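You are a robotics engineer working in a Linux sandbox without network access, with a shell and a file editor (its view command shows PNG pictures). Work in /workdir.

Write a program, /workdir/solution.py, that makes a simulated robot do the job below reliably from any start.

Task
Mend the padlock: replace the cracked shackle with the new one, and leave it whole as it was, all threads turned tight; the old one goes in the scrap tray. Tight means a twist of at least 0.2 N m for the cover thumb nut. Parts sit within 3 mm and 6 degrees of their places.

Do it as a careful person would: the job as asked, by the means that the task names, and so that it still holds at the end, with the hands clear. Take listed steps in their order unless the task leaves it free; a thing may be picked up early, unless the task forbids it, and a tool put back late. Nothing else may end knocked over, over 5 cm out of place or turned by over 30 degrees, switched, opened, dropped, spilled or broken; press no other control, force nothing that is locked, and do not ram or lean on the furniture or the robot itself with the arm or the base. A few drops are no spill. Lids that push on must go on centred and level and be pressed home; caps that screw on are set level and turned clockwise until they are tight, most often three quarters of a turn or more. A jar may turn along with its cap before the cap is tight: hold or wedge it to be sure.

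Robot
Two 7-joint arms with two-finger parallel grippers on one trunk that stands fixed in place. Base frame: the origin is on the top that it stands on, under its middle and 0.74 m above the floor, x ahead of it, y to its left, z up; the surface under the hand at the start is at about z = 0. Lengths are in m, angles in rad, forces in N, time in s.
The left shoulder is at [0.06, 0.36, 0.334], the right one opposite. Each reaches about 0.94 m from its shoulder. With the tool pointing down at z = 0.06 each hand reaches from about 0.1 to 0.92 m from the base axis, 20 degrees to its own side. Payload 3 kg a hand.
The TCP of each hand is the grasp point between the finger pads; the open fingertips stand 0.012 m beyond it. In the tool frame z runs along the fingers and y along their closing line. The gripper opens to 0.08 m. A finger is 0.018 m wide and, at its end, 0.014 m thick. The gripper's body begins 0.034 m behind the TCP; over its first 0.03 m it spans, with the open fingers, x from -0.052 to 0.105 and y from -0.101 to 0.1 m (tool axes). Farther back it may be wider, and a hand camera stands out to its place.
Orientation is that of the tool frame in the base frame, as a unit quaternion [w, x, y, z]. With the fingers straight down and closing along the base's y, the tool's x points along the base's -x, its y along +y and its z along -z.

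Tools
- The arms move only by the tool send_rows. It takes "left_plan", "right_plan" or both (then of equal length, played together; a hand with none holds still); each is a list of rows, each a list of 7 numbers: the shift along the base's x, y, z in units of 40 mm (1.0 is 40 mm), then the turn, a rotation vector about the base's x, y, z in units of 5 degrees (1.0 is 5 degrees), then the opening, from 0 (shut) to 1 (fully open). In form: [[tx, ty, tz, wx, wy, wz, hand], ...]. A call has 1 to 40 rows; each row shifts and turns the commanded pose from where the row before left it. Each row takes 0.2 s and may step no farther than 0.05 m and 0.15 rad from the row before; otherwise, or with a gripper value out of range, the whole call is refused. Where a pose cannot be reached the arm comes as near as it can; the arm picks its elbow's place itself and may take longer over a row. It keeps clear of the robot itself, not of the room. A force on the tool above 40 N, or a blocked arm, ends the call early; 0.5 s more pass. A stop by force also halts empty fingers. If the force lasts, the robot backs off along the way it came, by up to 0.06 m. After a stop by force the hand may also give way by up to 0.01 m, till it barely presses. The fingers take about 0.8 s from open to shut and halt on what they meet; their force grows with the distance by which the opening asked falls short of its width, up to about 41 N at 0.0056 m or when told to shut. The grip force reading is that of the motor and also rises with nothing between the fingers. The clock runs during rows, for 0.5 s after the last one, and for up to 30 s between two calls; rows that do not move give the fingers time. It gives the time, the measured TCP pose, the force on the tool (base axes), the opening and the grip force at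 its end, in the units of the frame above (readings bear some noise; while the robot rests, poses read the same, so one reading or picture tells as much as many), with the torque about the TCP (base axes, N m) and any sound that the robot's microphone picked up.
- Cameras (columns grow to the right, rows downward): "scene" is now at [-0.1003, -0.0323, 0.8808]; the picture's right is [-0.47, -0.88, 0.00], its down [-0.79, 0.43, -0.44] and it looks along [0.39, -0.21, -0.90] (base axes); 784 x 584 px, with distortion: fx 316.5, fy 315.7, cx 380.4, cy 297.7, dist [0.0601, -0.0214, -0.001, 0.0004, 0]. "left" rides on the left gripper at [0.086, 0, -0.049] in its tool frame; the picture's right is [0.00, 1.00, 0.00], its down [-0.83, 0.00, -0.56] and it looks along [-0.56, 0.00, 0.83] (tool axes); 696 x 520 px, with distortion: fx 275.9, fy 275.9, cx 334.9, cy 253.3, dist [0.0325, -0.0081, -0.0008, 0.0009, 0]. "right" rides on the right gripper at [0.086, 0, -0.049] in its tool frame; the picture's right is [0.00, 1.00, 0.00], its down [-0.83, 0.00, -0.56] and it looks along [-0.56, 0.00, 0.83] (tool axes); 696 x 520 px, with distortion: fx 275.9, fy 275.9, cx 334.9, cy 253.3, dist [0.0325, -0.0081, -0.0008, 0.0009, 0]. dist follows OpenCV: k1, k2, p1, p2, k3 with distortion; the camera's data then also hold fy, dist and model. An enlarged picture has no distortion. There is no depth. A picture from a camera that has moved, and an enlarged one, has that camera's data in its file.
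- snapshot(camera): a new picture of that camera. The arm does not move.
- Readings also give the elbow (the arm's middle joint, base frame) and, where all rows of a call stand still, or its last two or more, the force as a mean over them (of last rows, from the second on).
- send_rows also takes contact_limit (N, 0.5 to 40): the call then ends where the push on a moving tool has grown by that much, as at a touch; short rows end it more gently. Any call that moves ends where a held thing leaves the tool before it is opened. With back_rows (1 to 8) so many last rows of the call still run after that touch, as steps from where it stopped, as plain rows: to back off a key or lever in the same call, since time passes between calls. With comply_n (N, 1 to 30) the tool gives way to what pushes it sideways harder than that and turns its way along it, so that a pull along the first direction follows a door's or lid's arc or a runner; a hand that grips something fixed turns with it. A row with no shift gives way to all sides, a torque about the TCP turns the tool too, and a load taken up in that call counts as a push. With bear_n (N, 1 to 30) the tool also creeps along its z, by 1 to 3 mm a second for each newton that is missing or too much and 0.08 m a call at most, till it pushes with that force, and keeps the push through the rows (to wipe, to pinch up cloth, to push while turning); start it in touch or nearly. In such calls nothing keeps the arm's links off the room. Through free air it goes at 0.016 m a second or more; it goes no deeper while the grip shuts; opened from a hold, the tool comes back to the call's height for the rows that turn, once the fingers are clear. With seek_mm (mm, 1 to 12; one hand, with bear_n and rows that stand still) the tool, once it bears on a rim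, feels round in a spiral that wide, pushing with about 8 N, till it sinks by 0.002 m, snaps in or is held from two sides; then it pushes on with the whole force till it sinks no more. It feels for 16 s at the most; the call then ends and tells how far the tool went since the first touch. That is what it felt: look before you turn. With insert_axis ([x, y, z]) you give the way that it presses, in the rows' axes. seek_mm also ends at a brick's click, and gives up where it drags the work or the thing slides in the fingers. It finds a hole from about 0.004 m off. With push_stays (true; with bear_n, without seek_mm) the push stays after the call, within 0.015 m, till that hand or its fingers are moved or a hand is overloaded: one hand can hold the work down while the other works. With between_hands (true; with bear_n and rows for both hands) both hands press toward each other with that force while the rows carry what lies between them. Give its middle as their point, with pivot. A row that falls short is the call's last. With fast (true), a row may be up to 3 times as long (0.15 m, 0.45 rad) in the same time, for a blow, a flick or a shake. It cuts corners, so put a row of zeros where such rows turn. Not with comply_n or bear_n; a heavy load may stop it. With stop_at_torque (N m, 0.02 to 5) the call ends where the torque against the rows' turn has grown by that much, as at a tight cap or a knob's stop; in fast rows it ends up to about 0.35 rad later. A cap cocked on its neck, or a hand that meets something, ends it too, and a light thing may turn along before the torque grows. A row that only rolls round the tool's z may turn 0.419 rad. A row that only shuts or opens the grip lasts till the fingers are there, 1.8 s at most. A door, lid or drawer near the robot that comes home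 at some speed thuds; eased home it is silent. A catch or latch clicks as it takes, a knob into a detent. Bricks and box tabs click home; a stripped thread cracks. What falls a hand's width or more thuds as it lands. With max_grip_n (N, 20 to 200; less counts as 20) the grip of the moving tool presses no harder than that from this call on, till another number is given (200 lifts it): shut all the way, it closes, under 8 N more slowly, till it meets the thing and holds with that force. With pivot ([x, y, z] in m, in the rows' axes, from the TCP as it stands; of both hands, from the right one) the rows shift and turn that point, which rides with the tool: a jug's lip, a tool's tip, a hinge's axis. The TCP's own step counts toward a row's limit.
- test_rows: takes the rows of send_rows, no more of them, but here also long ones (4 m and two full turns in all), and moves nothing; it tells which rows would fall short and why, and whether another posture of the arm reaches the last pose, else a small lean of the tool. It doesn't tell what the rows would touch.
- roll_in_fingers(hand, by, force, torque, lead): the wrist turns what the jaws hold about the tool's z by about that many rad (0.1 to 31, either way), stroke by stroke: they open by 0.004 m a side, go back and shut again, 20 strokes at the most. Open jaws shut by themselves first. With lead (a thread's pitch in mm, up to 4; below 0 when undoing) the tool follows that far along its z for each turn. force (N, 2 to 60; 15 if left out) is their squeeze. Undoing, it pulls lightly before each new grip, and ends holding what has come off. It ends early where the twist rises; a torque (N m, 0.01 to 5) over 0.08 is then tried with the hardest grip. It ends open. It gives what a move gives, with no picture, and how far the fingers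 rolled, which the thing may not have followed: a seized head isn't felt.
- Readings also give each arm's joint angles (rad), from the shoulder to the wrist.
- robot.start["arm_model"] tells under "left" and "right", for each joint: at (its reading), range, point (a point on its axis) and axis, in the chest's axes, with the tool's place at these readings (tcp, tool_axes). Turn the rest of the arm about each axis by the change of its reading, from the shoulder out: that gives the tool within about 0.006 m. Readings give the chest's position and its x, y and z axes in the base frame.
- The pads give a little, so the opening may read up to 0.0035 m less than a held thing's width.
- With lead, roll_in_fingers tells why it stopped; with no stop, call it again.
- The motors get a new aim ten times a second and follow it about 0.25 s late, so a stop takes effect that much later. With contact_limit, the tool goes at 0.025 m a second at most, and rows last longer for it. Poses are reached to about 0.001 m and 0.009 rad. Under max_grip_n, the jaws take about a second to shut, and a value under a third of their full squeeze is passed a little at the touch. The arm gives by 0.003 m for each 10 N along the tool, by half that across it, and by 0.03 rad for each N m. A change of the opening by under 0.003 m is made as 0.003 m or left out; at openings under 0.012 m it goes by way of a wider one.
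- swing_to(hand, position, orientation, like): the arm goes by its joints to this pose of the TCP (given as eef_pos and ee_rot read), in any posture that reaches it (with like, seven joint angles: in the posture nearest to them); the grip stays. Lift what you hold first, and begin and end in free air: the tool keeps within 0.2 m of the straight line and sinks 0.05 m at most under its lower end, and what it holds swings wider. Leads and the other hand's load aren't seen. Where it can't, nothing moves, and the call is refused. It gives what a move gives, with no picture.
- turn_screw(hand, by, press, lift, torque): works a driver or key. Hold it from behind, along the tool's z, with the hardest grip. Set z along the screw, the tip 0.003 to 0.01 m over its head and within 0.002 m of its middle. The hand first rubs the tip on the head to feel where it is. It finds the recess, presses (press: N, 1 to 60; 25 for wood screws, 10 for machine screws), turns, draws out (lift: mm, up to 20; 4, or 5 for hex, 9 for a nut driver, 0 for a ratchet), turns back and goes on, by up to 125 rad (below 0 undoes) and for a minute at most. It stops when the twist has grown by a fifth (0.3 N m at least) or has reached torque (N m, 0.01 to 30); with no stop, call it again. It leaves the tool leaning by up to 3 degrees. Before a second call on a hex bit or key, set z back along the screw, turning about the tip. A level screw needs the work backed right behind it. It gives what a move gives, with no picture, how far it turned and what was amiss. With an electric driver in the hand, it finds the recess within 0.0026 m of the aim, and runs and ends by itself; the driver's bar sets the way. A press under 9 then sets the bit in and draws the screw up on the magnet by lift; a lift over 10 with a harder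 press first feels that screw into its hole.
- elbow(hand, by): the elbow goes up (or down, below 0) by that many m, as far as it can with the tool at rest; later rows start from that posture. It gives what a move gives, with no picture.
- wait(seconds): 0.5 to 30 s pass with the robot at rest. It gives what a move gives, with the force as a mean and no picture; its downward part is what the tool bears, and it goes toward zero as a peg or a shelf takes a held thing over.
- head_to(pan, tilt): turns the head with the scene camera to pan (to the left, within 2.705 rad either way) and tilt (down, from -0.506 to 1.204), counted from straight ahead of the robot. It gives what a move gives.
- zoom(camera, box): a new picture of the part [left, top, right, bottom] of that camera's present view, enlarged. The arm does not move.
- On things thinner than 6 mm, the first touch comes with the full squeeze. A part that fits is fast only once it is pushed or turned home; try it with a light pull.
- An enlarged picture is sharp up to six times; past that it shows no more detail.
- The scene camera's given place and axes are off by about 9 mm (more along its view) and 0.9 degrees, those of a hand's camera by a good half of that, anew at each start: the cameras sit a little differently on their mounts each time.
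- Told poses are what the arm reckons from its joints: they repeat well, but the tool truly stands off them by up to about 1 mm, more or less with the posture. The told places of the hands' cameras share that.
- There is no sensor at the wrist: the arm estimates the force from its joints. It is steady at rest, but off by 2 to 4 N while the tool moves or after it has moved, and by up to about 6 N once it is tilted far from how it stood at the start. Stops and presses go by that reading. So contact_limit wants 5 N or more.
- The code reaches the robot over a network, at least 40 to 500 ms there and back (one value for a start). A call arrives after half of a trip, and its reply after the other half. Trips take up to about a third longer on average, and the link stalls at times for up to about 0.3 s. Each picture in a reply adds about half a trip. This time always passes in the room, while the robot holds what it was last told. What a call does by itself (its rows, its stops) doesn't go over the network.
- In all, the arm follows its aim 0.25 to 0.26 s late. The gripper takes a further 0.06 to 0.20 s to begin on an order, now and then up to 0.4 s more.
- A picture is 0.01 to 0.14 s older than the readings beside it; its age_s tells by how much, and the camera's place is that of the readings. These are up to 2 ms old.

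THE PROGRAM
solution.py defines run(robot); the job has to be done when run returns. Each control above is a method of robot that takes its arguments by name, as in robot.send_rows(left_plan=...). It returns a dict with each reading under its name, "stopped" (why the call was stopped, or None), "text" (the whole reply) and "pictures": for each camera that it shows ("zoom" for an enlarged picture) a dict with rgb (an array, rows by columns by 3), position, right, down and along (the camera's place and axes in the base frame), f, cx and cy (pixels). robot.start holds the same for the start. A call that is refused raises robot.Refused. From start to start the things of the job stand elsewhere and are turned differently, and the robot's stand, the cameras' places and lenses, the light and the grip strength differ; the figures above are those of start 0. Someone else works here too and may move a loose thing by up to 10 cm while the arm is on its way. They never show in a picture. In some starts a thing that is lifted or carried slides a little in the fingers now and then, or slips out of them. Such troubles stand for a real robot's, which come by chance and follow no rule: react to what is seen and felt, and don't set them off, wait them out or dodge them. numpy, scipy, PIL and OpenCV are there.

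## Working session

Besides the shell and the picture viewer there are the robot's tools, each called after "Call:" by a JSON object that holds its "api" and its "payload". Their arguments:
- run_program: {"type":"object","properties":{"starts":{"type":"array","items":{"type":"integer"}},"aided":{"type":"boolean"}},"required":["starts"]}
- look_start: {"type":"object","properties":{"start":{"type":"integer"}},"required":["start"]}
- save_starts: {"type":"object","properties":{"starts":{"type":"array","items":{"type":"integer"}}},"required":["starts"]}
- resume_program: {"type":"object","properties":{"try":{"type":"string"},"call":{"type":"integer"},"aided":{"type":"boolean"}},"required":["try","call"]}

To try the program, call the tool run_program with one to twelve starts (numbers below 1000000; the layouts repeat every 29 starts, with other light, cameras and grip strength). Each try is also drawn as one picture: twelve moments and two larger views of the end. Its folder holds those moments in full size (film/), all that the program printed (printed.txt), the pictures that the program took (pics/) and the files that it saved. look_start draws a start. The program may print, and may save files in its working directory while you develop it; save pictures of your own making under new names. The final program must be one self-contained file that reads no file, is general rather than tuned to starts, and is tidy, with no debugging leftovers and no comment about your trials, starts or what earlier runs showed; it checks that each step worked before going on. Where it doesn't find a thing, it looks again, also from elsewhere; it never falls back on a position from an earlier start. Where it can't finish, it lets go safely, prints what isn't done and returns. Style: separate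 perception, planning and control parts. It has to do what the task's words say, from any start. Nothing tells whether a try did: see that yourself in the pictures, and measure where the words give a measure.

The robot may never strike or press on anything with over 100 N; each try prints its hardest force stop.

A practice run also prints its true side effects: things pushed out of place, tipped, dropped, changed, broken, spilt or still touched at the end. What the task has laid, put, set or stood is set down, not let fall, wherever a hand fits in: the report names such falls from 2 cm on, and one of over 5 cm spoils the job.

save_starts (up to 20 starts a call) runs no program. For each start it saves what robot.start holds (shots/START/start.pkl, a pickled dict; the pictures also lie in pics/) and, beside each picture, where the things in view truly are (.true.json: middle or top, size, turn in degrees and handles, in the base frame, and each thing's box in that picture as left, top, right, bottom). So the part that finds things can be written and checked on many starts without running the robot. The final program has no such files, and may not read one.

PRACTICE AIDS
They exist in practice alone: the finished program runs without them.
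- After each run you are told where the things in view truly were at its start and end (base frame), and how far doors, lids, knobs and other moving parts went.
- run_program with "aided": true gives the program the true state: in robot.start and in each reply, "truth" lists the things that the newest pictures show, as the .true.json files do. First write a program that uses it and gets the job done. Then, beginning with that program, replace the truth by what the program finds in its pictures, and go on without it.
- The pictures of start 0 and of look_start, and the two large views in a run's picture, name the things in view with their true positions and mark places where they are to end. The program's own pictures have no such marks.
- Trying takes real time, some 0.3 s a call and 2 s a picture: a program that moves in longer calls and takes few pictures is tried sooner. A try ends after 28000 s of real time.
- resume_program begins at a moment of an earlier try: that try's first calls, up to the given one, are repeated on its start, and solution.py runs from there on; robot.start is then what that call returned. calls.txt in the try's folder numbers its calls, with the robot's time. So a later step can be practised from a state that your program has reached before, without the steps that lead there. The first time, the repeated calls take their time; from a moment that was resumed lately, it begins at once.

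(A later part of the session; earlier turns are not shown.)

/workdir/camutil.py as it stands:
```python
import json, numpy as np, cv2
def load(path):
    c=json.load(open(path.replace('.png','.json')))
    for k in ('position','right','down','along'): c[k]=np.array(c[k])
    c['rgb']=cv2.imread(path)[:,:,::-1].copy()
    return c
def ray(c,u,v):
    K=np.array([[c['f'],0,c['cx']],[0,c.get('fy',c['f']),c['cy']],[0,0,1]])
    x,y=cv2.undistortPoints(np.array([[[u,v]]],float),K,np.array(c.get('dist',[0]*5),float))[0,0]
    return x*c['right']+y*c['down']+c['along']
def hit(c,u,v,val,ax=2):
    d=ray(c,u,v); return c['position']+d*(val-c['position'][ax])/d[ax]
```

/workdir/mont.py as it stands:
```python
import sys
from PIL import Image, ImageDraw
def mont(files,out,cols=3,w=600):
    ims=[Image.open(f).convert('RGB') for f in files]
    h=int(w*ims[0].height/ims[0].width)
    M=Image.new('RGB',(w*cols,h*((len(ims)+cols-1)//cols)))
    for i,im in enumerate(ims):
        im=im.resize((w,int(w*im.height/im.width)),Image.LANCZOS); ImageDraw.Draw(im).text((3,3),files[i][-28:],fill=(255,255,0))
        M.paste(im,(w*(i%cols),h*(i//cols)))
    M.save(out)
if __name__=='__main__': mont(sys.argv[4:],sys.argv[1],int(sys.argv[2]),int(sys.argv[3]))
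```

Call:
{"api": "run_program", "payload": {"starts": [2,16,17,19,21,26], "aided": true}}

```text
start 2: the program ran to its end; ended at 37 s after 35 calls; force stops 0; side effects: none; picture: runs/011_start2/film.png
truly, at the start (base frame, m): new shackle middle [0.099, 0.173, 0.016], turned -141.0 degrees; padlock cover middle [0.158, -0.03, 0.031], turned -90.0 degrees; cover thumb nut middle [0.147, -0.03, 0.042], turned -90.0 degrees; cracked shackle middle [0.183, -0.03, 0.021], turned -90.0 degrees; mend scrap top [0.178, -0.202, 0.015], turned -90.0 degrees; padlock leaflet middle [0.456, -0.031, 0.133], turned -85.0 degrees
truly, at the end (base frame, m): new shackle middle [0.099, 0.173, 0.016], turned -141.0 degrees; padlock cover middle [0.158, -0.03, 0.031], turned -90.0 degrees; cover thumb nut middle [0.147, -0.03, 0.042], turned -90.0 degrees; cracked shackle middle [0.183, -0.03, 0.021], turned -90.0 degrees; mend scrap top [0.178, -0.202, 0.015], turned -90.0 degrees; padlock case middle [0.158, -0.03, 0.028], turned -90.0 degrees; padlock repair board middle [0.18, -0.03, 0.01], turned -90.0 degrees; padlock leaflet middle [0.456, -0.031, 0.133], turned -85.0 degrees; scrap tray middle [0.178, -0.202, 0.023], turned -90.0 degrees
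[0.0, 0.0, -0.5] M [0.05, -0.14, -0.01] gap 0.0801 0.0 q [0.857, -0.002, 0.415, 2.707, -0.003, 0.431, -0.297] None []
right t 25.6 p [0.1401 0.1502 0.1293] rv [-0.2  0.1 49.9] F [0.9, 0.7, -0.3] M [-0.11, 0.0, 0.05] gap 0.0801 0.1 q [1.03, 0.267, 0.372, 2.337, -0.182, 0.567, 0.672] None []
   TRUTH new shackle [0.099, 0.173, 0.016] [0.058, 0.092, 0.014] -141.0 0 [0.009, 0.023]
right t 28.5 p [0.1401 0.1505 0.1305] rv [0.000e+00 1.000e-01 1.302e+02] F [0.7, 0.8, -0.4] M [-0.12, 0.16, 0.03] gap 0.0801 0.1 q [0.792, 0.3, 0.6, 2.334, -0.305, 0.583, -0.641] None []
   TRUTH new shackle [0.099, 0.173, 0.016] [0.058, 0.092, 0.014] -141.0 0 [0.009, 0.023]
right t 30.4 p [0.1903 0.0798 0.13  ] rv [ 0.4  0.  89.9] F [-1.3, 1.5, 0.2] M [-0.21, -0.06, -0.01] gap 0.0801 0.0 q [0.744, 0.136, 0.52, 2.539, -0.136, 0.485, -0.192] None []
TEST across -51.0 [0.108 0.161 0.024] 12 every row is in reach
TEST across 129.0 [0.108 0.161 0.024] 6 every row is in reach
TEST apex 39.0 [0.124 0.143 0.024] 6 every row is in reach
TEST apex 219.0 [0.124 0.143 0.024] 11 every row is in reach
right t 31.4 p [0.1901 0.08   0.1299] rv [ 0.4  0.  90. ] F [-1.4, 1.5, 0.2] M [-0.2, -0.07, -0.01] gap 0.0801 0.1 q [0.744, 0.136, 0.52, 2.539, -0.136, 0.485, -0.192] None []
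right t 32.2 p [0.1913 0.08   0.1298] rv [ 0.3  0.  90.2] F [-1.2, 1.2, 0.0] M [-0.13, -0.07, -0.02] gap 0.0801 0.1 q [0.742, 0.136, 0.518, 2.538, -0.136, 0.485, -0.194] None []
right t 33.0 p [0.1912 0.08   0.1298] rv [ 0.3  0.  90. ] F [-1.2, 1.2, -0.1] M [-0.12, -0.07, -0.01] gap 0.0801 0.1 q [0.742, 0.136, 0.518, 2.538, -0.138, 0.485, -0.194] None []
right t 33.8 p [0.1912 0.08   0.1298] rv [ 0.3  0.  90. ] F [-1.3, 1.1, 0.0] M [-0.12, -0.08, -0.03] gap 0.0801 0.0 q [0.742, 0.136, 0.518, 2.538, -0.138, 0.485, -0.194] None []
right t 34.5 p [0.1912 0.08   0.1298] rv [ 0.3  0.  90. ] F [-1.2, 1.2, -0.1] M [-0.12, -0.08, -0.02] gap 0.0801 0.0 q [0.742, 0.136, 0.518, 2.538, -0.138, 0.485, -0.194] None []
right t 35.3 p [0.1912 0.08   0.1298] rv [ 0.3  0.  90. ] F [-1.2, 1.2, 0.0] M [-0.11, -0.07, -0.02] gap 0.0801 0.1 q [0.742, 0.136, 0.518, 2.538, -0.138, 0.485, -0.194] None []
right t 36.1 p [0.19   0.08   0.1297] rv [ 0.3  0.  90. ] F [-0.4, 0.6, -0.3] M [-0.08, -0.03, 0.03] gap 0.0801 0.0 q [0.744, 0.136, 0.52, 2.539, -0.138, 0.485, -0.192] None []
right t 36.8 p [0.1901 0.08   0.1297] rv [ 0.3  0.  90. ] F [-0.5, 0.4, -0.4] M [-0.06, -0.03, 0.03] gap 0.0801 0.1 q [0.744, 0.136, 0.52, 2.539, -0.136, 0.485, -0.192] None []

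start 16: the program ran to its end; ended at 37 s after 35 calls; force stops 0; side effects: none; picture: runs/011_start16/film.png
truly, at the start (base frame, m): new shackle middle [0.26, 0.125, 0.016], turned 1.0 degrees; padlock cover middle [0.158, -0.03, 0.031], turned -90.0 degrees; cover thumb nut middle [0.147, -0.03, 0.042], turned -90.0 degrees; cracked shackle middle [0.183, -0.03, 0.021], turned -90.0 degrees; mend scrap top [0.178, -0.202, 0.015], turned -90.0 degrees; padlock leaflet middle [0.442, 0.095, 0.133], turned -99.0 degrees
truly, at the end (base frame, m): new shackle middle [0.26, 0.125, 0.016], turned 1.0 degrees; padlock cover middle [0.158, -0.03, 0.031], turned -90.0 degrees; cover thumb nut middle [0.147, -0.03, 0.042], turned -90.0 degrees; cracked shackle middle [0.183, -0.03, 0.021], turned -90.0 degrees; mend scrap top [0.178, -0.202, 0.015], turned -90.0 degrees; padlock case middle [0.158, -0.03, 0.028], turned -90.0 degrees; padlock repair board middle [0.18, -0.03, 0.01], turned -90.0 degrees; padlock leaflet middle [0.442, 0.095, 0.133], turned -99.0 degrees; scrap tray middle [0.178, -0.202, 0.023], turned -90.0 degrees
.1306] rv [ 0.5 -0.1 89.6] F [-0.4, -1.6, -1.0] M [0.26, -0.14, 0.06] gap 0.0802 0.1 q [0.866, -0.002, 0.405, 2.709, 0.014, 0.429, -0.304] None []
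right t 25.5 p [0.22   0.1253 0.1298] rv [-0.4  0.  50.1] F [0.8, -0.6, -1.0] M [0.15, -0.01, 0.03] gap 0.0802 0.2 q [0.934, 0.246, 0.307, 2.358, -0.15, 0.557, 0.487] None []
   TRUTH new shackle [0.26, 0.125, 0.016] [0.058, 0.092, 0.014] 1.0 0 [0.009, 0.023]
right t 28.3 p [0.22   0.1253 0.13  ] rv [ 1.000e-01 -3.000e-01  1.302e+02] F [0.8, -2.3, 0.3] M [0.38, 0.07, 0.04] gap 0.0802 0.1 q [0.703, 0.271, 0.529, 2.36, -0.255, 0.557, -0.84] None []
   TRUTH new shackle [0.26, 0.125, 0.016] [0.058, 0.092, 0.014] 1.0 0 [0.009, 0.023]
right t 30.2 p [0.19   0.0795 0.13  ] rv [ 0.   0.  90.1] F [1.3, -0.1, 0.1] M [0.08, 0.03, 0.15] gap 0.0802 0.1 q [0.78, 0.133, 0.485, 2.539, -0.133, 0.489, -0.194] None []
TEST across -89.0 [0.26  0.14  0.024] 14 every row is in reach
TEST across 91.0 [0.26  0.14  0.024] 5 every row is in reach
TEST apex 1.0 [0.259 0.164 0.024] 9 every row is in reach
TEST apex 181.0 [0.259 0.164 0.024] 9 every row is in reach
right t 31.2 p [0.1901 0.0796 0.1299] rv [ 0.   0.  90.2] F [1.4, -0.2, 0.3] M [0.1, 0.02, 0.15] gap 0.0802 0.1 q [0.778, 0.133, 0.485, 2.539, -0.133, 0.489, -0.195] None []
right t 31.9 p [0.1901 0.0796 0.13  ] rv [ 0.   0.  90.2] F [1.5, -0.2, 0.3] M [0.09, 0.05, 0.16] gap 0.0802 0.1 q [0.78, 0.133, 0.485, 2.539, -0.133, 0.489, -0.195] None []
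right t 32.7 p [0.1915 0.0797 0.13  ] rv [ 0.   0.  90.2] F [0.8, 0.4, 0.0] M [0.0, -0.07, 0.14] gap 0.0802 0.0 q [0.778, 0.134, 0.483, 2.538, -0.134, 0.489, -0.197] None []
right t 33.5 p [0.1914 0.0797 0.13  ] rv [ 0.   0.  90.2] F [1.0, 0.2, 0.0] M [0.03, -0.04, 0.15] gap 0.0802 0.1 q [0.778, 0.134, 0.483, 2.538, -0.134, 0.489, -0.197] None []
right t 34.3 p [0.1914 0.0797 0.13  ] rv [ 0.   0.  90.2] F [0.7, 0.1, -0.1] M [0.02, -0.06, 0.14] gap 0.0802 0.1 q [0.778, 0.134, 0.483, 2.538, -0.134, 0.489, -0.197] None []
right t 35.0 p [0.1903 0.0797 0.1299] rv [ 0.   0.  90.2] F [1.1, 0.5, -0.2] M [-0.02, -0.06, 0.15] gap 0.0802 0.0 q [0.78, 0.133, 0.485, 2.539, -0.134, 0.489, -0.195] None []
right t 35.8 p [0.1904 0.0797 0.1299] rv [ 0.   0.  90.2] F [1.0, 0.5, 0.1] M [-0.02, -0.06, 0.13] gap 0.0802 0.1 q [0.778, 0.133, 0.485, 2.539, -0.133, 0.489, -0.195] None []
right t 36.6 p [0.1904 0.0797 0.1299] rv [ 0.   0.  90.2] F [0.9, 0.5, 0.0] M [-0.01, -0.05, 0.15] gap 0.0802 0.0 q [0.778, 0.133, 0.485, 2.539, -0.133, 0.489, -0.195] None []

start 17: the program ran to its end; ended at 37 s after 34 calls; force stops 0; side effects: none; picture: runs/011_start17/film.png
truly, at the start (base frame, m): new shackle middle [0.226, 0.178, 0.022], turned 161.0 degrees; padlock cover middle [0.158, -0.03, 0.031], turned -90.0 degrees; cover thumb nut middle [0.147, -0.03, 0.042], turned -90.0 degrees; cracked shackle middle [0.183, -0.03, 0.021], turned -90.0 degrees; mend scrap top [0.178, -0.202, 0.015], turned -90.0 degrees; padlock leaflet middle [0.434, -0.08, 0.133], turned -81.0 degrees
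truly, at the end (base frame, m): new shackle middle [0.226, 0.178, 0.022], turned 161.0 degrees; padlock cover middle [0.158, -0.03, 0.031], turned -90.0 degrees; cover thumb nut middle [0.147, -0.03, 0.042], turned -90.0 degrees; cracked shackle middle [0.183, -0.03, 0.021], turned -90.0 degrees; mend scrap top [0.178, -0.202, 0.015], turned -90.0 degrees; padlock case middle [0.158, -0.03, 0.028], turned -90.0 degrees; padlock repair board middle [0.18, -0.03, 0.01], turned -90.0 degrees; padlock leaflet middle [0.434, -0.08, 0.133], turned -81.0 degrees; scrap tray middle [0.178, -0.202, 0.023], turned -90.0 degrees
 -0.19] None []
right t 23.5 p [0.1793 0.0293 0.1307] rv [-0.1  0.1 89.8] F [-1.2, -1.8, 2.0] M [0.12, -0.2, 0.0] gap 0.0799 0.1 q [0.869, -0.003, 0.403, 2.705, 0.002, 0.443, -0.297] None []
right t 25.2 p [0.2201 0.1496 0.1299] rv [-0.4 -0.2 50.1] F [-0.8, -1.6, 1.8] M [0.24, -0.09, 0.07] gap 0.0799 0.1 q [0.962, 0.298, 0.297, 2.278, -0.168, 0.586, 0.511] None []
   TRUTH new shackle [0.226, 0.178, 0.022] [0.058, 0.092, 0.014] 161.0 15 [0.007, 0.036]
right t 28.1 p [0.2203 0.1498 0.1294] rv [3.000e-01 1.000e-01 1.299e+02] F [-2.1, -2.6, 1.3] M [0.3, -0.25, 0.06] gap 0.0799 0.1 q [0.714, 0.335, 0.536, 2.272, -0.293, 0.599, -0.799] None []
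   TRUTH new shackle [0.226, 0.178, 0.022] [0.058, 0.092, 0.014] 161.0 15 [0.007, 0.036]
right t 30.1 p [0.1894 0.0799 0.1305] rv [-0.1  0.1 89.8] F [0.7, -0.9, -0.5] M [0.09, -0.02, 0.05] gap 0.0799 0.2 q [0.764, 0.133, 0.501, 2.538, -0.136, 0.494, -0.187] None []
TEST across 71.0 [0.221 0.164 0.024] 5 every row is in reach
TEST apex -19.0 [0.213 0.141 0.024] 10 every row is in reach
TEST apex 161.0 [0.213 0.141 0.024] 8 every row is in reach
right t 31.1 p [0.1895 0.08   0.1304] rv [-0.1  0.1 90. ] F [0.7, -0.8, -0.5] M [0.1, -0.03, 0.04] gap 0.0799 0.0 q [0.764, 0.133, 0.501, 2.536, -0.136, 0.496, -0.188] None []
right t 31.9 p [0.1904 0.0801 0.1305] rv [-0.1  0.1 90. ] F [0.4, -0.1, -0.3] M [0.06, -0.06, 0.01] gap 0.0799 0.0 q [0.764, 0.134, 0.501, 2.536, -0.136, 0.496, -0.19] None []
right t 32.6 p [0.1904 0.0801 0.1305] rv [-0.1  0.1 90. ] F [0.4, -0.1, -0.2] M [0.06, -0.06, 0.02] gap 0.0799 0.1 q [0.764, 0.134, 0.501, 2.536, -0.136, 0.496, -0.19] None []
right t 33.4 p [0.1904 0.0801 0.1305] rv [-0.1  0.1 90. ] F [0.4, 0.0, -0.2] M [0.05, -0.06, 0.01] gap 0.0799 0.1 q [0.764, 0.134, 0.501, 2.536, -0.136, 0.496, -0.19] None []
right t 34.2 p [0.1904 0.0801 0.1305] rv [-0.1  0.1 90. ] F [0.4, 0.0, -0.2] M [0.05, -0.05, 0.02] gap 0.0799 0.1 q [0.764, 0.134, 0.501, 2.536, -0.136, 0.496, -0.19] None []
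right t 35.0 p [0.1904 0.0801 0.1305] rv [-0.1  0.1 90. ] F [0.3, 0.0, -0.3] M [0.05, -0.06, 0.01] gap 0.0799 0.0 q [0.764, 0.134, 0.501, 2.536, -0.136, 0.496, -0.19] None []
right t 35.7 p [0.1896 0.08   0.1303] rv [-0.1  0.1 90. ] F [0.9, -0.2, 0.0] M [0.13, 0.01, -0.02] gap 0.0799 0.1 q [0.764, 0.133, 0.501, 2.536, -0.136, 0.496, -0.188] None []
right t 36.5 p [0.1897 0.08   0.1304] rv [-0.1  0.1 90. ] F [0.9, -0.3, 0.0] M [0.14, 0.02, -0.02] gap 0.0799 0.1 q [0.764, 0.133, 0.501, 2.536, -0.136, 0.496, -0.188] None []

start 19: the program ran to its end; ended at 36 s after 34 calls; force stops 0; side effects: none; picture: runs/011_start19/film.png
truly, at the start (base frame, m): new shackle middle [0.156, 0.129, 0.025], turned -108.0 degrees; padlock cover middle [0.158, -0.03, 0.031], turned -90.0 degrees; cover thumb nut middle [0.147, -0.03, 0.042], turned -90.0 degrees; cracked shackle middle [0.183, -0.03, 0.021], turned -90.0 degrees; mend scrap top [0.178, -0.202, 0.015], turned -90.0 degrees; padlock leaflet middle [0.415, -0.143, 0.133], turned -95.0 degrees
truly, at the end (base frame, m): new shackle middle [0.156, 0.129, 0.025], turned -108.0 degrees; padlock cover middle [0.158, -0.03, 0.031], turned -90.0 degrees; cover thumb nut middle [0.147, -0.03, 0.042], turned -90.0 degrees; cracked shackle middle [0.183, -0.03, 0.021], turned -90.0 degrees; mend scrap top [0.178, -0.202, 0.015], turned -90.0 degrees; padlock case middle [0.158, -0.03, 0.028], turned -90.0 degrees; padlock repair board middle [0.18, -0.03, 0.01], turned -90.0 degrees; scrap tray middle [0.178, -0.202, 0.023], turned -90.0 degrees; padlock leaflet middle [0.415, -0.143, 0.133], turned -95.0 degrees
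187] None []
right t 23.7 p [0.1802 0.03   0.1302] rv [ 0.  -0.1 90.2] F [-0.4, -1.4, -0.1] M [0.35, -0.17, -0.04] gap 0.0801 0.1 q [0.845, 0.0, 0.428, 2.704, -0.002, 0.436, -0.3] None []
right t 25.4 p [0.1564 0.1291 0.1296] rv [ 0.2  0.  49.7] F [1.1, -0.8, -0.9] M [0.27, 0.0, 0.01] gap 0.0801 0.2 q [0.976, 0.222, 0.384, 2.407, -0.159, 0.532, 0.621] None []
   TRUTH new shackle [0.156, 0.129, 0.025] [0.058, 0.092, 0.014] -108.0 14 [0.005, 0.045]
right t 28.2 p [0.1567 0.1285 0.1293] rv [0.000e+00 1.000e-01 1.303e+02] F [0.4, -1.2, 0.5] M [0.3, -0.05, -0.04] gap 0.0801 0.1 q [0.754, 0.251, 0.597, 2.4, -0.269, 0.55, -0.709] None []
   TRUTH new shackle [0.156, 0.129, 0.025] [0.058, 0.092, 0.014] -108.0 14 [0.005, 0.045]
right t 30.1 p [0.1904 0.08   0.1302] rv [-0.3  0.  89.7] F [-0.5, 0.6, -1.8] M [0.15, 0.03, -0.11] gap 0.0801 0.0 q [0.754, 0.136, 0.51, 2.536, -0.148, 0.496, -0.176] None []
TEST across -18.0 [0.17  0.124 0.024] 10 every row is in reach
TEST across 162.0 [0.17  0.124 0.024] 8 every row is in reach
TEST apex 72.0 [0.193 0.117 0.024] 5 every row is in reach
right t 31.0 p [0.1903 0.08   0.1302] rv [-0.3  0.  89.8] F [-0.6, 0.5, -1.8] M [0.17, 0.03, -0.11] gap 0.0801 0.2 q [0.754, 0.136, 0.51, 2.534, -0.148, 0.496, -0.176] None []
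right t 31.7 p [0.1903 0.08   0.1302] rv [-0.3  0.  89.8] F [-0.5, 0.5, -1.9] M [0.15, 0.03, -0.1] gap 0.0801 0.0 q [0.754, 0.136, 0.51, 2.534, -0.148, 0.496, -0.176] None []
right t 32.5 p [0.1903 0.08   0.1302] rv [-0.3  0.  89.8] F [-0.6, 0.3, -1.8] M [0.19, 0.02, -0.11] gap 0.0801 0.0 q [0.754, 0.136, 0.51, 2.534, -0.148, 0.496, -0.176] None []
right t 33.2 p [0.1912 0.0801 0.1298] rv [-0.3  0.1 89.8] F [-0.3, 0.2, -2.2] M [0.14, 0.03, -0.16] gap 0.0801 0.1 q [0.752, 0.138, 0.51, 2.534, -0.148, 0.496, -0.178] None []
right t 34.0 p [0.1912 0.0801 0.1298] rv [-0.4  0.  89.8] F [-0.1, 0.1, -2.2] M [0.17, 0.04, -0.16] gap 0.0801 0.1 q [0.752, 0.138, 0.51, 2.534, -0.148, 0.496, -0.178] None []
right t 34.7 p [0.1902 0.0801 0.13  ] rv [-0.3  0.  89.9] F [-0.1, 0.1, -2.1] M [0.17, -0.06, -0.08] gap 0.0801 0.0 q [0.754, 0.136, 0.51, 2.534, -0.148, 0.496, -0.176] None []
right t 35.5 p [0.1903 0.0801 0.13  ] rv [-0.3  0.  89.8] F [-0.2, -0.1, -2.0] M [0.18, -0.09, -0.09] gap 0.0801 0.1 q [0.754, 0.136, 0.51, 2.534, -0.148, 0.496, -0.176] None []
right t 36.2 p [0.1903 0.0801 0.13  ] rv [-0.3  0.  89.8] F [-0.2, -0.3, -2.1] M [0.2, -0.08, -0.1] gap 0.0801 0.0 q [0.754, 0.136, 0.51, 2.534, -0.148, 0.496, -0.176] None []

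start 21: the program ran to its end; ended at 38 s after 35 calls; force stops 0; side effects: none; picture: runs/011_start21/film.png
truly, at the start (base frame, m): new shackle middle [0.277, 0.111, 0.014], turned 1.0 degrees; padlock cover middle [0.158, -0.03, 0.031], turned -90.0 degrees; cover thumb nut middle [0.147, -0.03, 0.042], turned -90.0 degrees; cracked shackle middle [0.183, -0.03, 0.021], turned -90.0 degrees; mend scrap top [0.178, -0.202, 0.015], turned -90.0 degrees; padlock leaflet middle [0.458, -0.009, 0.133], turned -81.0 degrees; scrap tray middle [0.178, -0.202, 0.023], turned -90.0 degrees
truly, at the end (base frame, m): new shackle middle [0.277, 0.111, 0.014], turned 1.0 degrees; padlock cover middle [0.158, -0.03, 0.031], turned -90.0 degrees; cover thumb nut middle [0.147, -0.03, 0.042], turned -90.0 degrees; cracked shackle middle [0.183, -0.03, 0.021], turned -90.0 degrees; mend scrap top [0.178, -0.202, 0.015], turned -90.0 degrees; padlock case middle [0.158, -0.03, 0.028], turned -90.0 degrees; padlock repair board middle [0.18, -0.03, 0.01], turned -90.0 degrees; padlock leaflet middle [0.458, -0.009, 0.133], turned -81.0 degrees; scrap tray middle [0.178, -0.202, 0.023], turned -90.0 degrees
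ight t 24.7 p [0.1798 0.0305 0.1305] rv [ 0.1  0.3 89.8] F [0.2, -0.5, 0.7] M [-0.11, 0.16, -0.12] gap 0.08 0.1 q [0.878, 0.002, 0.396, 2.7, 0.005, 0.443, -0.302] None []
right t 26.5 p [0.22   0.1109 0.1293] rv [ 0.  -0.1 50.3] F [0.8, -0.8, -0.1] M [-0.06, 0.14, 0.03] gap 0.08 0.1 q [0.927, 0.215, 0.305, 2.41, -0.133, 0.531, 0.461] None []
   TRUTH new shackle [0.277, 0.111, 0.014] [0.058, 0.092, 0.014] 1.0 17 [-0.005, 0.033]
right t 29.4 p [0.2196 0.111  0.1304] rv [ -0.3   0.4 129.8] F [-1.5, -2.2, -1.4] M [0.16, 0.13, 0.06] gap 0.08 0.1 q [0.717, 0.234, 0.508, 2.402, -0.227, 0.552, -0.859] None []
   TRUTH new shackle [0.277, 0.111, 0.014] [0.058, 0.092, 0.014] 1.0 17 [-0.005, 0.033]
right t 31.5 p [0.1903 0.0797 0.13  ] rv [ 0.  -0.5 90.2] F [-0.7, 0.0, 1.0] M [-0.05, 0.13, -0.01] gap 0.08 0.0 q [0.801, 0.129, 0.464, 2.543, -0.133, 0.48, -0.194] None []
TEST across -89.0 [0.277 0.126 0.024] 14 every row is in reach
TEST across 91.0 [0.277 0.126 0.024] 6 every row is in reach
TEST apex 1.0 [0.276 0.15  0.024] 9 every row is in reach
TEST apex 181.0 [0.276 0.15  0.024] 9 every row is in reach
right t 32.7 p [0.1904 0.0798 0.13  ] rv [ 0.  -0.5 90.3] F [-0.7, -0.1, 1.0] M [-0.03, 0.14, -0.03] gap 0.08 0.1 q [0.799, 0.129, 0.464, 2.543, -0.133, 0.48, -0.195] None []
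right t 33.5 p [0.1904 0.0798 0.13  ] rv [ 0.  -0.5 90.3] F [-0.7, -0.1, 1.0] M [-0.03, 0.14, -0.02] gap 0.08 0.0 q [0.799, 0.129, 0.464, 2.543, -0.133, 0.48, -0.195] None []
right t 34.2 p [0.1916 0.0797 0.1301] rv [ 0.  -0.5 90.3] F [-0.9, 0.2, 0.1] M [-0.22, 0.27, 0.1] gap 0.08 0.0 q [0.799, 0.131, 0.464, 2.541, -0.133, 0.48, -0.197] None []
right t 35.0 p [0.1915 0.0797 0.1301] rv [ 0.  -0.5 90.3] F [-0.8, 0.2, 0.1] M [-0.21, 0.27, 0.1] gap 0.08 0.1 q [0.799, 0.131, 0.464, 2.541, -0.134, 0.48, -0.197] None []
right t 35.8 p [0.1915 0.0797 0.1301] rv [ 0.  -0.5 90.3] F [-0.8, 0.2, 0.2] M [-0.22, 0.27, 0.09] gap 0.08 0.0 q [0.799, 0.131, 0.464, 2.541, -0.134, 0.48, -0.197] None []
right t 36.6 p [0.1915 0.0797 0.1301] rv [ 0.  -0.5 90.3] F [-0.7, 0.2, 0.2] M [-0.22, 0.28, 0.11] gap 0.08 0.0 q [0.799, 0.131, 0.464, 2.541, -0.133, 0.48, -0.197] None []
right t 37.4 p [0.1904 0.0797 0.1296] rv [ 0.  -0.5 90.3] F [0.1, 0.0, -0.3] M [-0.09, 0.14, 0.21] gap 0.08 0.1 q [0.799, 0.129, 0.464, 2.543, -0.133, 0.48, -0.195] None []
right t 38.2 p [0.1904 0.0797 0.1297] rv [ 0.  -0.5 90.3] F [0.2, 0.0, -0.3] M [-0.09, 0.16, 0.21] gap 0.08 0.0 q [0.799, 0.129, 0.464, 2.543, -0.133, 0.48, -0.195] None []

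start 26: the program ran to its end; ended at 36 s after 35 calls; force stops 0; side effects: none; picture: runs/011_start26/film.png
truly, at the start (base frame, m): new shackle middle [0.093, 0.142, 0.016], turned -43.0 degrees; padlock cover middle [0.158, -0.03, 0.031], turned -90.0 degrees; cover thumb nut middle [0.147, -0.03, 0.042], turned -90.0 degrees; cracked shackle middle [0.183, -0.03, 0.021], turned -90.0 degrees; mend scrap top [0.178, -0.202, 0.015], turned -90.0 degrees; padlock leaflet middle [0.424, -0.126, 0.133], turned -88.0 degrees
truly, at the end (base frame, m): new shackle middle [0.093, 0.142, 0.016], turned -43.0 degrees; padlock cover middle [0.158, -0.03, 0.031], turned -90.0 degrees; cover thumb nut middle [0.147, -0.03, 0.042], turned -90.0 degrees; cracked shackle middle [0.183, -0.03, 0.021], turned -90.0 degrees; mend scrap top [0.178, -0.202, 0.015], turned -90.0 degrees; padlock case middle [0.158, -0.03, 0.028], turned -90.0 degrees; padlock repair board middle [0.18, -0.03, 0.01], turned -90.0 degrees; scrap tray middle [0.178, -0.202, 0.023], turned -90.0 degrees; padlock leaflet middle [0.424, -0.126, 0.133], turned -88.0 degrees
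 23.7 p [0.1797 0.0306 0.13  ] rv [ 0.   0.3 89.8] F [-0.1, 0.7, 1.0] M [0.08, -0.28, 0.04] gap 0.08 0.0 q [0.864, 0.003, 0.408, 2.7, 0.003, 0.443, -0.298] None []
right t 25.4 p [0.1404 0.1417 0.1296] rv [-0.1 -0.1 50.1] F [-1.3, 0.8, 0.8] M [0.11, -0.11, -0.01] gap 0.08 0.0 q [1.03, 0.244, 0.368, 2.37, -0.176, 0.55, 0.663] None []
   TRUTH new shackle [0.093, 0.142, 0.016] [0.058, 0.092, 0.014] -43.0 0 [0.009, 0.023]
right t 28.3 p [0.1404 0.1422 0.1293] rv [  0.    0.  130.1] F [-1.5, 0.4, -0.3] M [0.09, -0.49, 0.08] gap 0.08 0.0 q [0.798, 0.279, 0.59, 2.365, -0.29, 0.562, -0.653] None []
   TRUTH new shackle [0.093, 0.142, 0.016] [0.058, 0.092, 0.014] -43.0 0 [0.009, 0.023]
right t 30.1 p [0.1903 0.0797 0.1305] rv [ 0.3 -0.1 90.2] F [-2.6, -0.1, 0.5] M [0.12, -0.51, -0.07] gap 0.08 0.0 q [0.757, 0.133, 0.506, 2.539, -0.133, 0.487, -0.195] None []
TEST across 47.0 [0.103 0.153 0.024] 6 every row is in reach
TEST across 227.0 [0.103 0.153 0.024] 11 every row is in reach
TEST apex -43.0 [0.12  0.171 0.024] 11 every row is in reach
TEST apex 137.0 [0.12  0.171 0.024] 6 every row is in reach
right t 31.0 p [0.1902 0.0799 0.1304] rv [ 0.1  0.  90.2] F [-2.5, -0.1, 0.5] M [0.11, -0.5, -0.07] gap 0.08 0.1 q [0.757, 0.134, 0.506, 2.539, -0.134, 0.487, -0.195] None []
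right t 31.8 p [0.1902 0.0799 0.1304] rv [ 0.3 -0.1 90.2] F [-2.7, -0.1, 0.6] M [0.11, -0.52, -0.07] gap 0.08 0.1 q [0.757, 0.134, 0.506, 2.539, -0.134, 0.487, -0.195] None []
right t 32.5 p [0.1911 0.0801 0.1304] rv [ 0.3 -0.1 90.2] F [-2.8, 0.7, 0.4] M [0.05, -0.54, 0.01] gap 0.08 0.1 q [0.757, 0.134, 0.504, 2.538, -0.134, 0.487, -0.197] None []
right t 33.3 p [0.1911 0.0801 0.1304] rv [ 0.3 -0.1 90.2] F [-2.8, 0.8, 0.5] M [0.04, -0.55, 0.01] gap 0.08 0.0 q [0.757, 0.134, 0.504, 2.538, -0.134, 0.487, -0.197] None []
right t 34.0 p [0.1911 0.0801 0.1304] rv [ 0.3 -0.1 90.2] F [-2.8, 0.7, 0.4] M [0.05, -0.56, 0.0] gap 0.08 0.1 q [0.757, 0.134, 0.504, 2.538, -0.134, 0.487, -0.197] None []
right t 34.8 p [0.1911 0.0802 0.1304] rv [ 0.3 -0.1 90.2] F [-2.6, 0.8, 0.5] M [0.04, -0.54, 0.01] gap 0.08 0.0 q [0.757, 0.134, 0.504, 2.538, -0.134, 0.487, -0.197] None []
right t 35.5 p [0.1901 0.08   0.1301] rv [ 0.3 -0.1 90.2] F [-1.9, 0.4, 0.5] M [0.02, -0.5, 0.07] gap 0.08 0.0 q [0.759, 0.134, 0.506, 2.539, -0.134, 0.487, -0.195] None []
right t 36.3 p [0.1902 0.0801 0.1302] rv [ 0.3 -0.1 90.2] F [-1.9, 0.3, 0.6] M [0.03, -0.5, 0.06] gap 0.08 0.1 q [0.757, 0.134, 0.506, 2.539, -0.134, 0.487, -0.195] None []
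```

```bash
cd /workdir; ls runs; for d in runs/01[1-6]*; do echo $d; grep -h "TEST\|TRUTH\|stopped in" $d/printed.txt | cut -c1-230; done; tail -8 runs/011*/printed.txt | cut -c1-80
```

```text
002_start1
004_start1
005_start1
006_start1
007_start1
008_start1
009_start1
010_start1
011_start16
011_start17
011_start19
011_start2
011_start21
011_start26
runs/011_start16
   TRUTH new shackle [0.26, 0.125, 0.016] [0.058, 0.092, 0.014] 1.0 0 [0.009, 0.023]
   TRUTH new shackle [0.26, 0.125, 0.016] [0.058, 0.092, 0.014] 1.0 0 [0.009, 0.023]
TEST across -89.0 [0.26  0.14  0.024] 14 every row is in reach
TEST across 91.0 [0.26  0.14  0.024] 5 every row is in reach
TEST apex 1.0 [0.259 0.164 0.024] 9 every row is in reach
TEST apex 181.0 [0.259 0.164 0.024] 9 every row is in reach
runs/011_start17
   TRUTH new shackle [0.226, 0.178, 0.022] [0.058, 0.092, 0.014] 161.0 15 [0.007, 0.036]
   TRUTH new shackle [0.226, 0.178, 0.022] [0.058, 0.092, 0.014] 161.0 15 [0.007, 0.036]
TEST across 71.0 [0.221 0.164 0.024] 5 every row is in reach
TEST apex -19.0 [0.213 0.141 0.024] 10 every row is in reach
TEST apex 161.0 [0.213 0.141 0.024] 8 every row is in reach
runs/011_start19
   TRUTH new shackle [0.156, 0.129, 0.025] [0.058, 0.092, 0.014] -108.0 14 [0.005, 0.045]
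   TRUTH new shackle [0.156, 0.129, 0.025] [0.058, 0.092, 0.014] -108.0 14 [0.005, 0.045]
TEST across -18.0 [0.17  0.124 0.024] 10 every row is in reach
TEST across 162.0 [0.17  0.124 0.024] 8 every row is in reach
TEST apex 72.0 [0.193 0.117 0.024] 5 every row is in reach
runs/011_start2
   TRUTH new shackle [0.099, 0.173, 0.016] [0.058, 0.092, 0.014] -141.0 0 [0.009, 0.023]
   TRUTH new shackle [0.099, 0.173, 0.016] [0.058, 0.092, 0.014] -141.0 0 [0.009, 0.023]
TEST across -51.0 [0.108 0.161 0.024] 12 every row is in reach
TEST across 129.0 [0.108 0.161 0.024] 6 every row is in reach
TEST apex 39.0 [0.124 0.143 0.024] 6 every row is in reach
TEST apex 219.0 [0.124 0.143 0.024] 11 every row is in reach
runs/011_start21
   TRUTH new shackle [0.277, 0.111, 0.014] [0.058, 0.092, 0.014] 1.0 17 [-0.005, 0.033]
   TRUTH new shackle [0.277, 0.111, 0.014] [0.058, 0.092, 0.014] 1.0 17 [-0.005, 0.033]
TEST across -89.0 [0.277 0.126 0.024] 14 every row is in reach
TEST across 91.0 [0.277 0.126 0.024] 6 every row is in reach
TEST apex 1.0 [0.276 0.15  0.024] 9 every row is in reach
TEST apex 181.0 [0.276 0.15  0.024] 9 every row is in reach
runs/011_start26
   TRUTH new shackle [0.093, 0.142, 0.016] [0.058, 0.092, 0.014] -43.0 0 [0.009, 0.023]
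   TRUTH new shackle [0.093, 0.142, 0.016] [0.058, 0.092, 0.014] -43.0 0 [0.009, 0.023]
TEST across 47.0 [0.103 0.153 0.024] 6 every row is in reach
TEST across 227.0 [0.103 0.153 0.024] 11 every row is in reach
TEST apex -43.0 [0.12  0.171 0.024] 11 every row is in reach
TEST apex 137.0 [0.12  0.171 0.024] 6 every row is in reachtail: option used in invalid context -- 8
```

```bash
cd /workdir; F=""; for s in 2 16 17 19 21 26; do F="$F $(ls runs/011_start$s/pics/*_zoom.png | tail -2)"; done; python3 mont.py m.png 4 480 $F;  F=""; for s in 2 16 17 19 21 26; do F="$F $(ls runs/011_start$s/pics/*_zoom.png | head -1)"; done; python3 mont.py m2.png 3 600 $F
```

```text
(no output)
```

View /workdir/m.png

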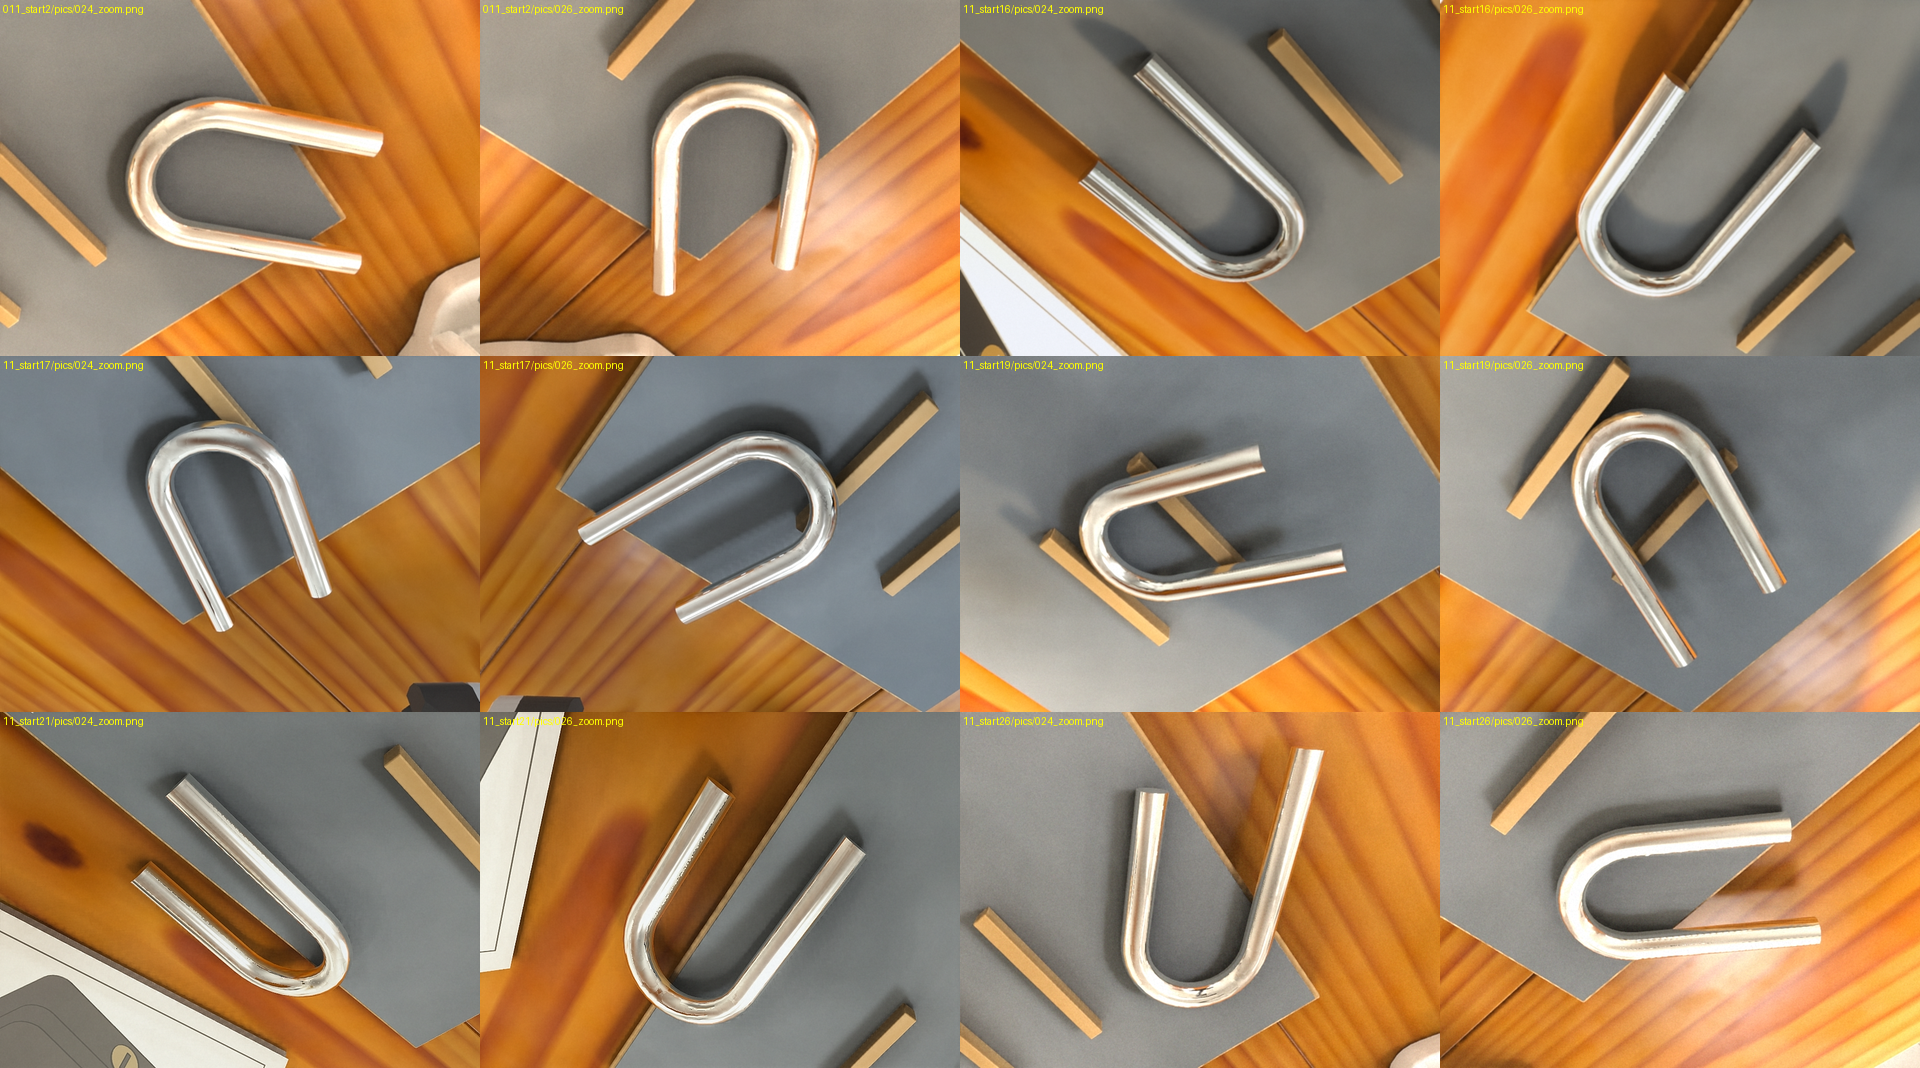

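View /workdir/m2.png

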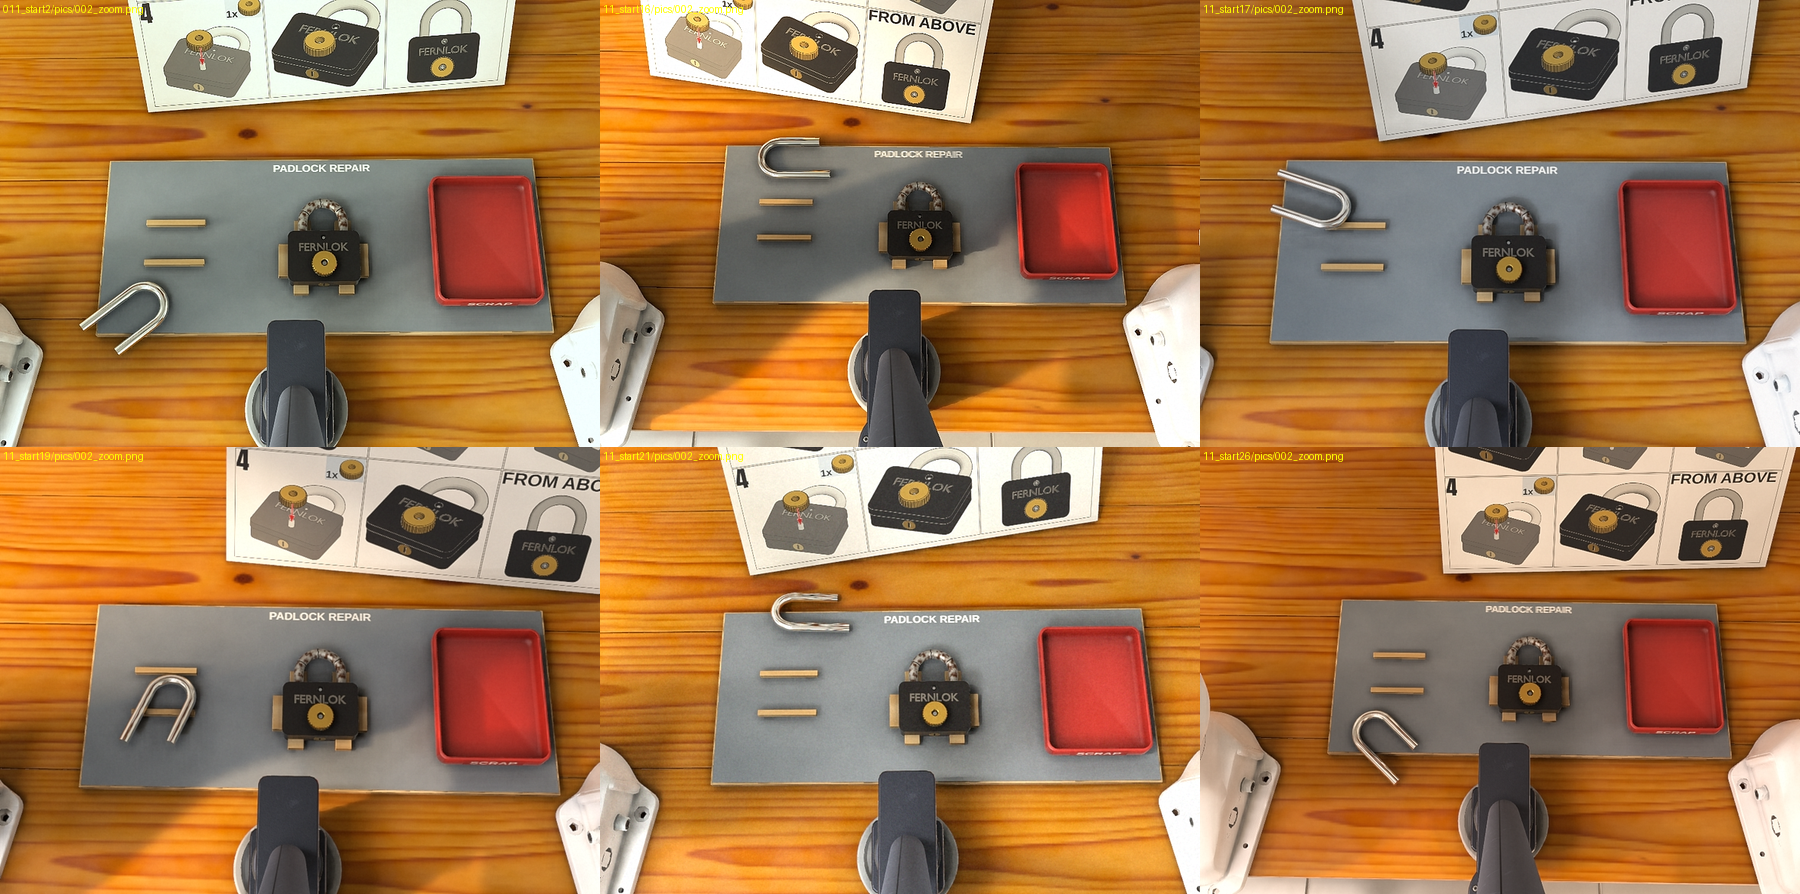

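```bash
mkdir -p /workdir/src; cd /workdir; cat > src/10_geometry.py <<'E'
# ---------------------------------------------------------------------------------------------
# Geometry: poses are 4 x 4 matrices, lengths are in metres, angles in radians
# ---------------------------------------------------------------------------------------------

MM = 0.001
UP = np.array([0.0, 0.0, 1.0])


def pose(position=(0, 0, 0), yaw=0.0, rotation=None):
    T = np.eye(4)
    T[:3, :3] = Rotation.from_rotvec([0, 0, yaw]).as_matrix() if rotation is None else rotation
    T[:3, 3] = position
    return T


def twist(v):
    """The pose of a shift v[:3] and a rotation vector v[3:]."""
    return pose(v[:3], rotation=Rotation.from_rotvec(v[3:]).as_matrix())


def inverse(T):
    return pose(-T[:3, :3].T @ T[:3, 3], rotation=T[:3, :3].T)


def apply(T, points):
    return np.asarray(points, float) @ T[:3, :3].T + T[:3, 3]


def shifted(T, shift):
    return pose(T[:3, 3] + shift, rotation=T[:3, :3])


def at_height(T, z):
    return shifted(T, (z - T[2, 3]) * UP)


def yaw_of(T):
    return np.arctan2(T[1, 0], T[0, 0])


def tilt_of(T):
    """The angle between the pose's z axis and the vertical, whichever side is up."""
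    return np.arccos(min(1.0, abs(T[2, 2])))


def levelled(T):
    return pose(T[:3, 3], yaw_of(T))


def wrapped(angle):
    return (angle + np.pi) % (2 * np.pi) - np.pi


def unit(v):
    return v / np.maximum(np.linalg.norm(v, axis=-1, keepdims=True), 1e-12)


def gap_between(A, B):
    """The distance and the angle between two poses."""
    turn = Rotation.from_matrix(A[:3, :3].T @ B[:3, :3]).magnitude()
    return np.linalg.norm(A[:3, 3] - B[:3, 3]), turn
E
cat > /tmp/g1.py <<'E'
import sys; sys.path.insert(0,'/workdir')
import numpy as np, cv2, glob
from scipy.spatial.transform import Rotation
from scipy.optimize import least_squares
exec(open('/workdir/src/10_geometry.py').read())
from camutil import load
def camT(c):
    R=np.stack([c['right'],c['down'],c['along']],1); u,_,v=np.linalg.svd(R); return pose(c['position'],rotation=u@v)
def proj(c,T,P):
    q=apply(inverse(T),P); return np.stack([c['f']*q[...,0]/q[...,2]+c['cx'],c['f']*q[...,1]/q[...,2]+c['cy']],-1)
# nut top-face rim points by colour, joint fit of the mount
def rim(c):
    im=cv2.GaussianBlur(c['rgb'].astype(np.float32),(0,0),0.8)
    y=(im[...,0]+im[...,1])/2-im[...,2]
    d=cv2.distanceTransform((y>0.75*np.percentile(y[100:420,100:600],99)).astype(np.uint8),cv2.DIST_L2,3)
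    T=camT(c); u=proj(c,T,np.array([0.147,-0.03,0.048])).astype(int)
    m=np.zeros(d.shape,bool); m[max(0,u[1]-70):u[1]+70,max(0,u[0]-70):u[0]+70]=1
    k=np.unravel_index(np.argmax(d*m),d.shape); col=im[k]
    mask=(np.linalg.norm(im-col,axis=2)<28).astype(np.uint8)
    mask=cv2.morphologyEx(mask,cv2.MORPH_OPEN,np.ones((7,7),np.uint8))
    n,lab=cv2.connectedComponents(mask); cs,_=cv2.findContours((lab==lab[k]).astype(np.uint8),cv2.RETR_EXTERNAL,cv2.CHAIN_APPROX_NONE)
    return max(cs,key=len)[:,0].astype(float)
files=[f'/workdir/runs/007_start1/pics/{n}_zoom.png' for n in ('011','013','015','018','020','029')]
cs=[load(f) for f in files]; rims=[rim(c) for c in cs]
def res(x):
    out=[]
    for c,r in zip(cs,rims):
        T=camT(c)@twist(x[:6]); d=np.c_[(r[:,0]-c['cx'])/c['f'],(r[:,1]-c['cy'])/c['f'],np.ones(len(r))]@T[:3,:3].T
        P=T[:3,3]+d*((0.048-T[2,3])/d[:,2])[:,None]
        out.append((np.hypot(P[:,0]-x[6],P[:,1]-x[7])-x[8])[::4]/0.0002)
    return np.concatenate(out+[x[:3]/0.005,x[3:6]/0.01])
s=least_squares(res,[0,0,0,0,0,0,0.147,-0.03,0.012],loss='soft_l1',x_scale=0.001)
print(s.x[:3]*1000,np.degrees(s.x[3:6]),s.x[6:]*1000,np.median(abs(s.fun))*0.2)
np.save('/tmp/mount1.npy',s.x)
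def ortho(f,z,cx,cy,half=0.05,res=0.0001):
    c=load(f); T=camT(c)@twist(s.x[:6]); g=np.arange(-half,half,res)
    X,Y=np.meshgrid(cx-g,cy-g,indexing='ij'); uv=proj(c,T,np.stack([X,Y,np.full_like(X,z)],-1)).astype(np.float32)
    im=cv2.remap(c['rgb'],uv[...,0],uv[...,1],cv2.INTER_CUBIC)
    im=(255*(im/255.)**0.6).astype(np.uint8)
    for i in range(0,len(g),100):
        im[i,::4]=(0,255,255); im[::4,i]=(0,255,255)
        cv2.putText(im,'%d'%round(-g[i]*1000),(2,i+12),0,0.45,(255,255,0)); cv2.putText(im,'%d'%round(-g[i]*1000),(i+2,len(g)-4),0,0.45,(255,255,0))
    return im[:,:,::-1]
P='/workdir/runs/010_start1/pics/'
cx,cy=s.x[6]+0.011,s.x[7]
cv2.imwrite('/workdir/m.png',np.hstack([ortho(P+'051_zoom.png',0.035,cx,cy)[150:850],ortho(P+'084_zoom.png',0.027,cx,cy)[150:850]]))
E
python3 /tmp/g1.py
```

```text
[1.25251817 1.51383278 6.96400778] [ 0.24217879 -0.01929322  0.21755227] [146.88036786 -29.77960675  11.80000987] 0.36651319854961484
```

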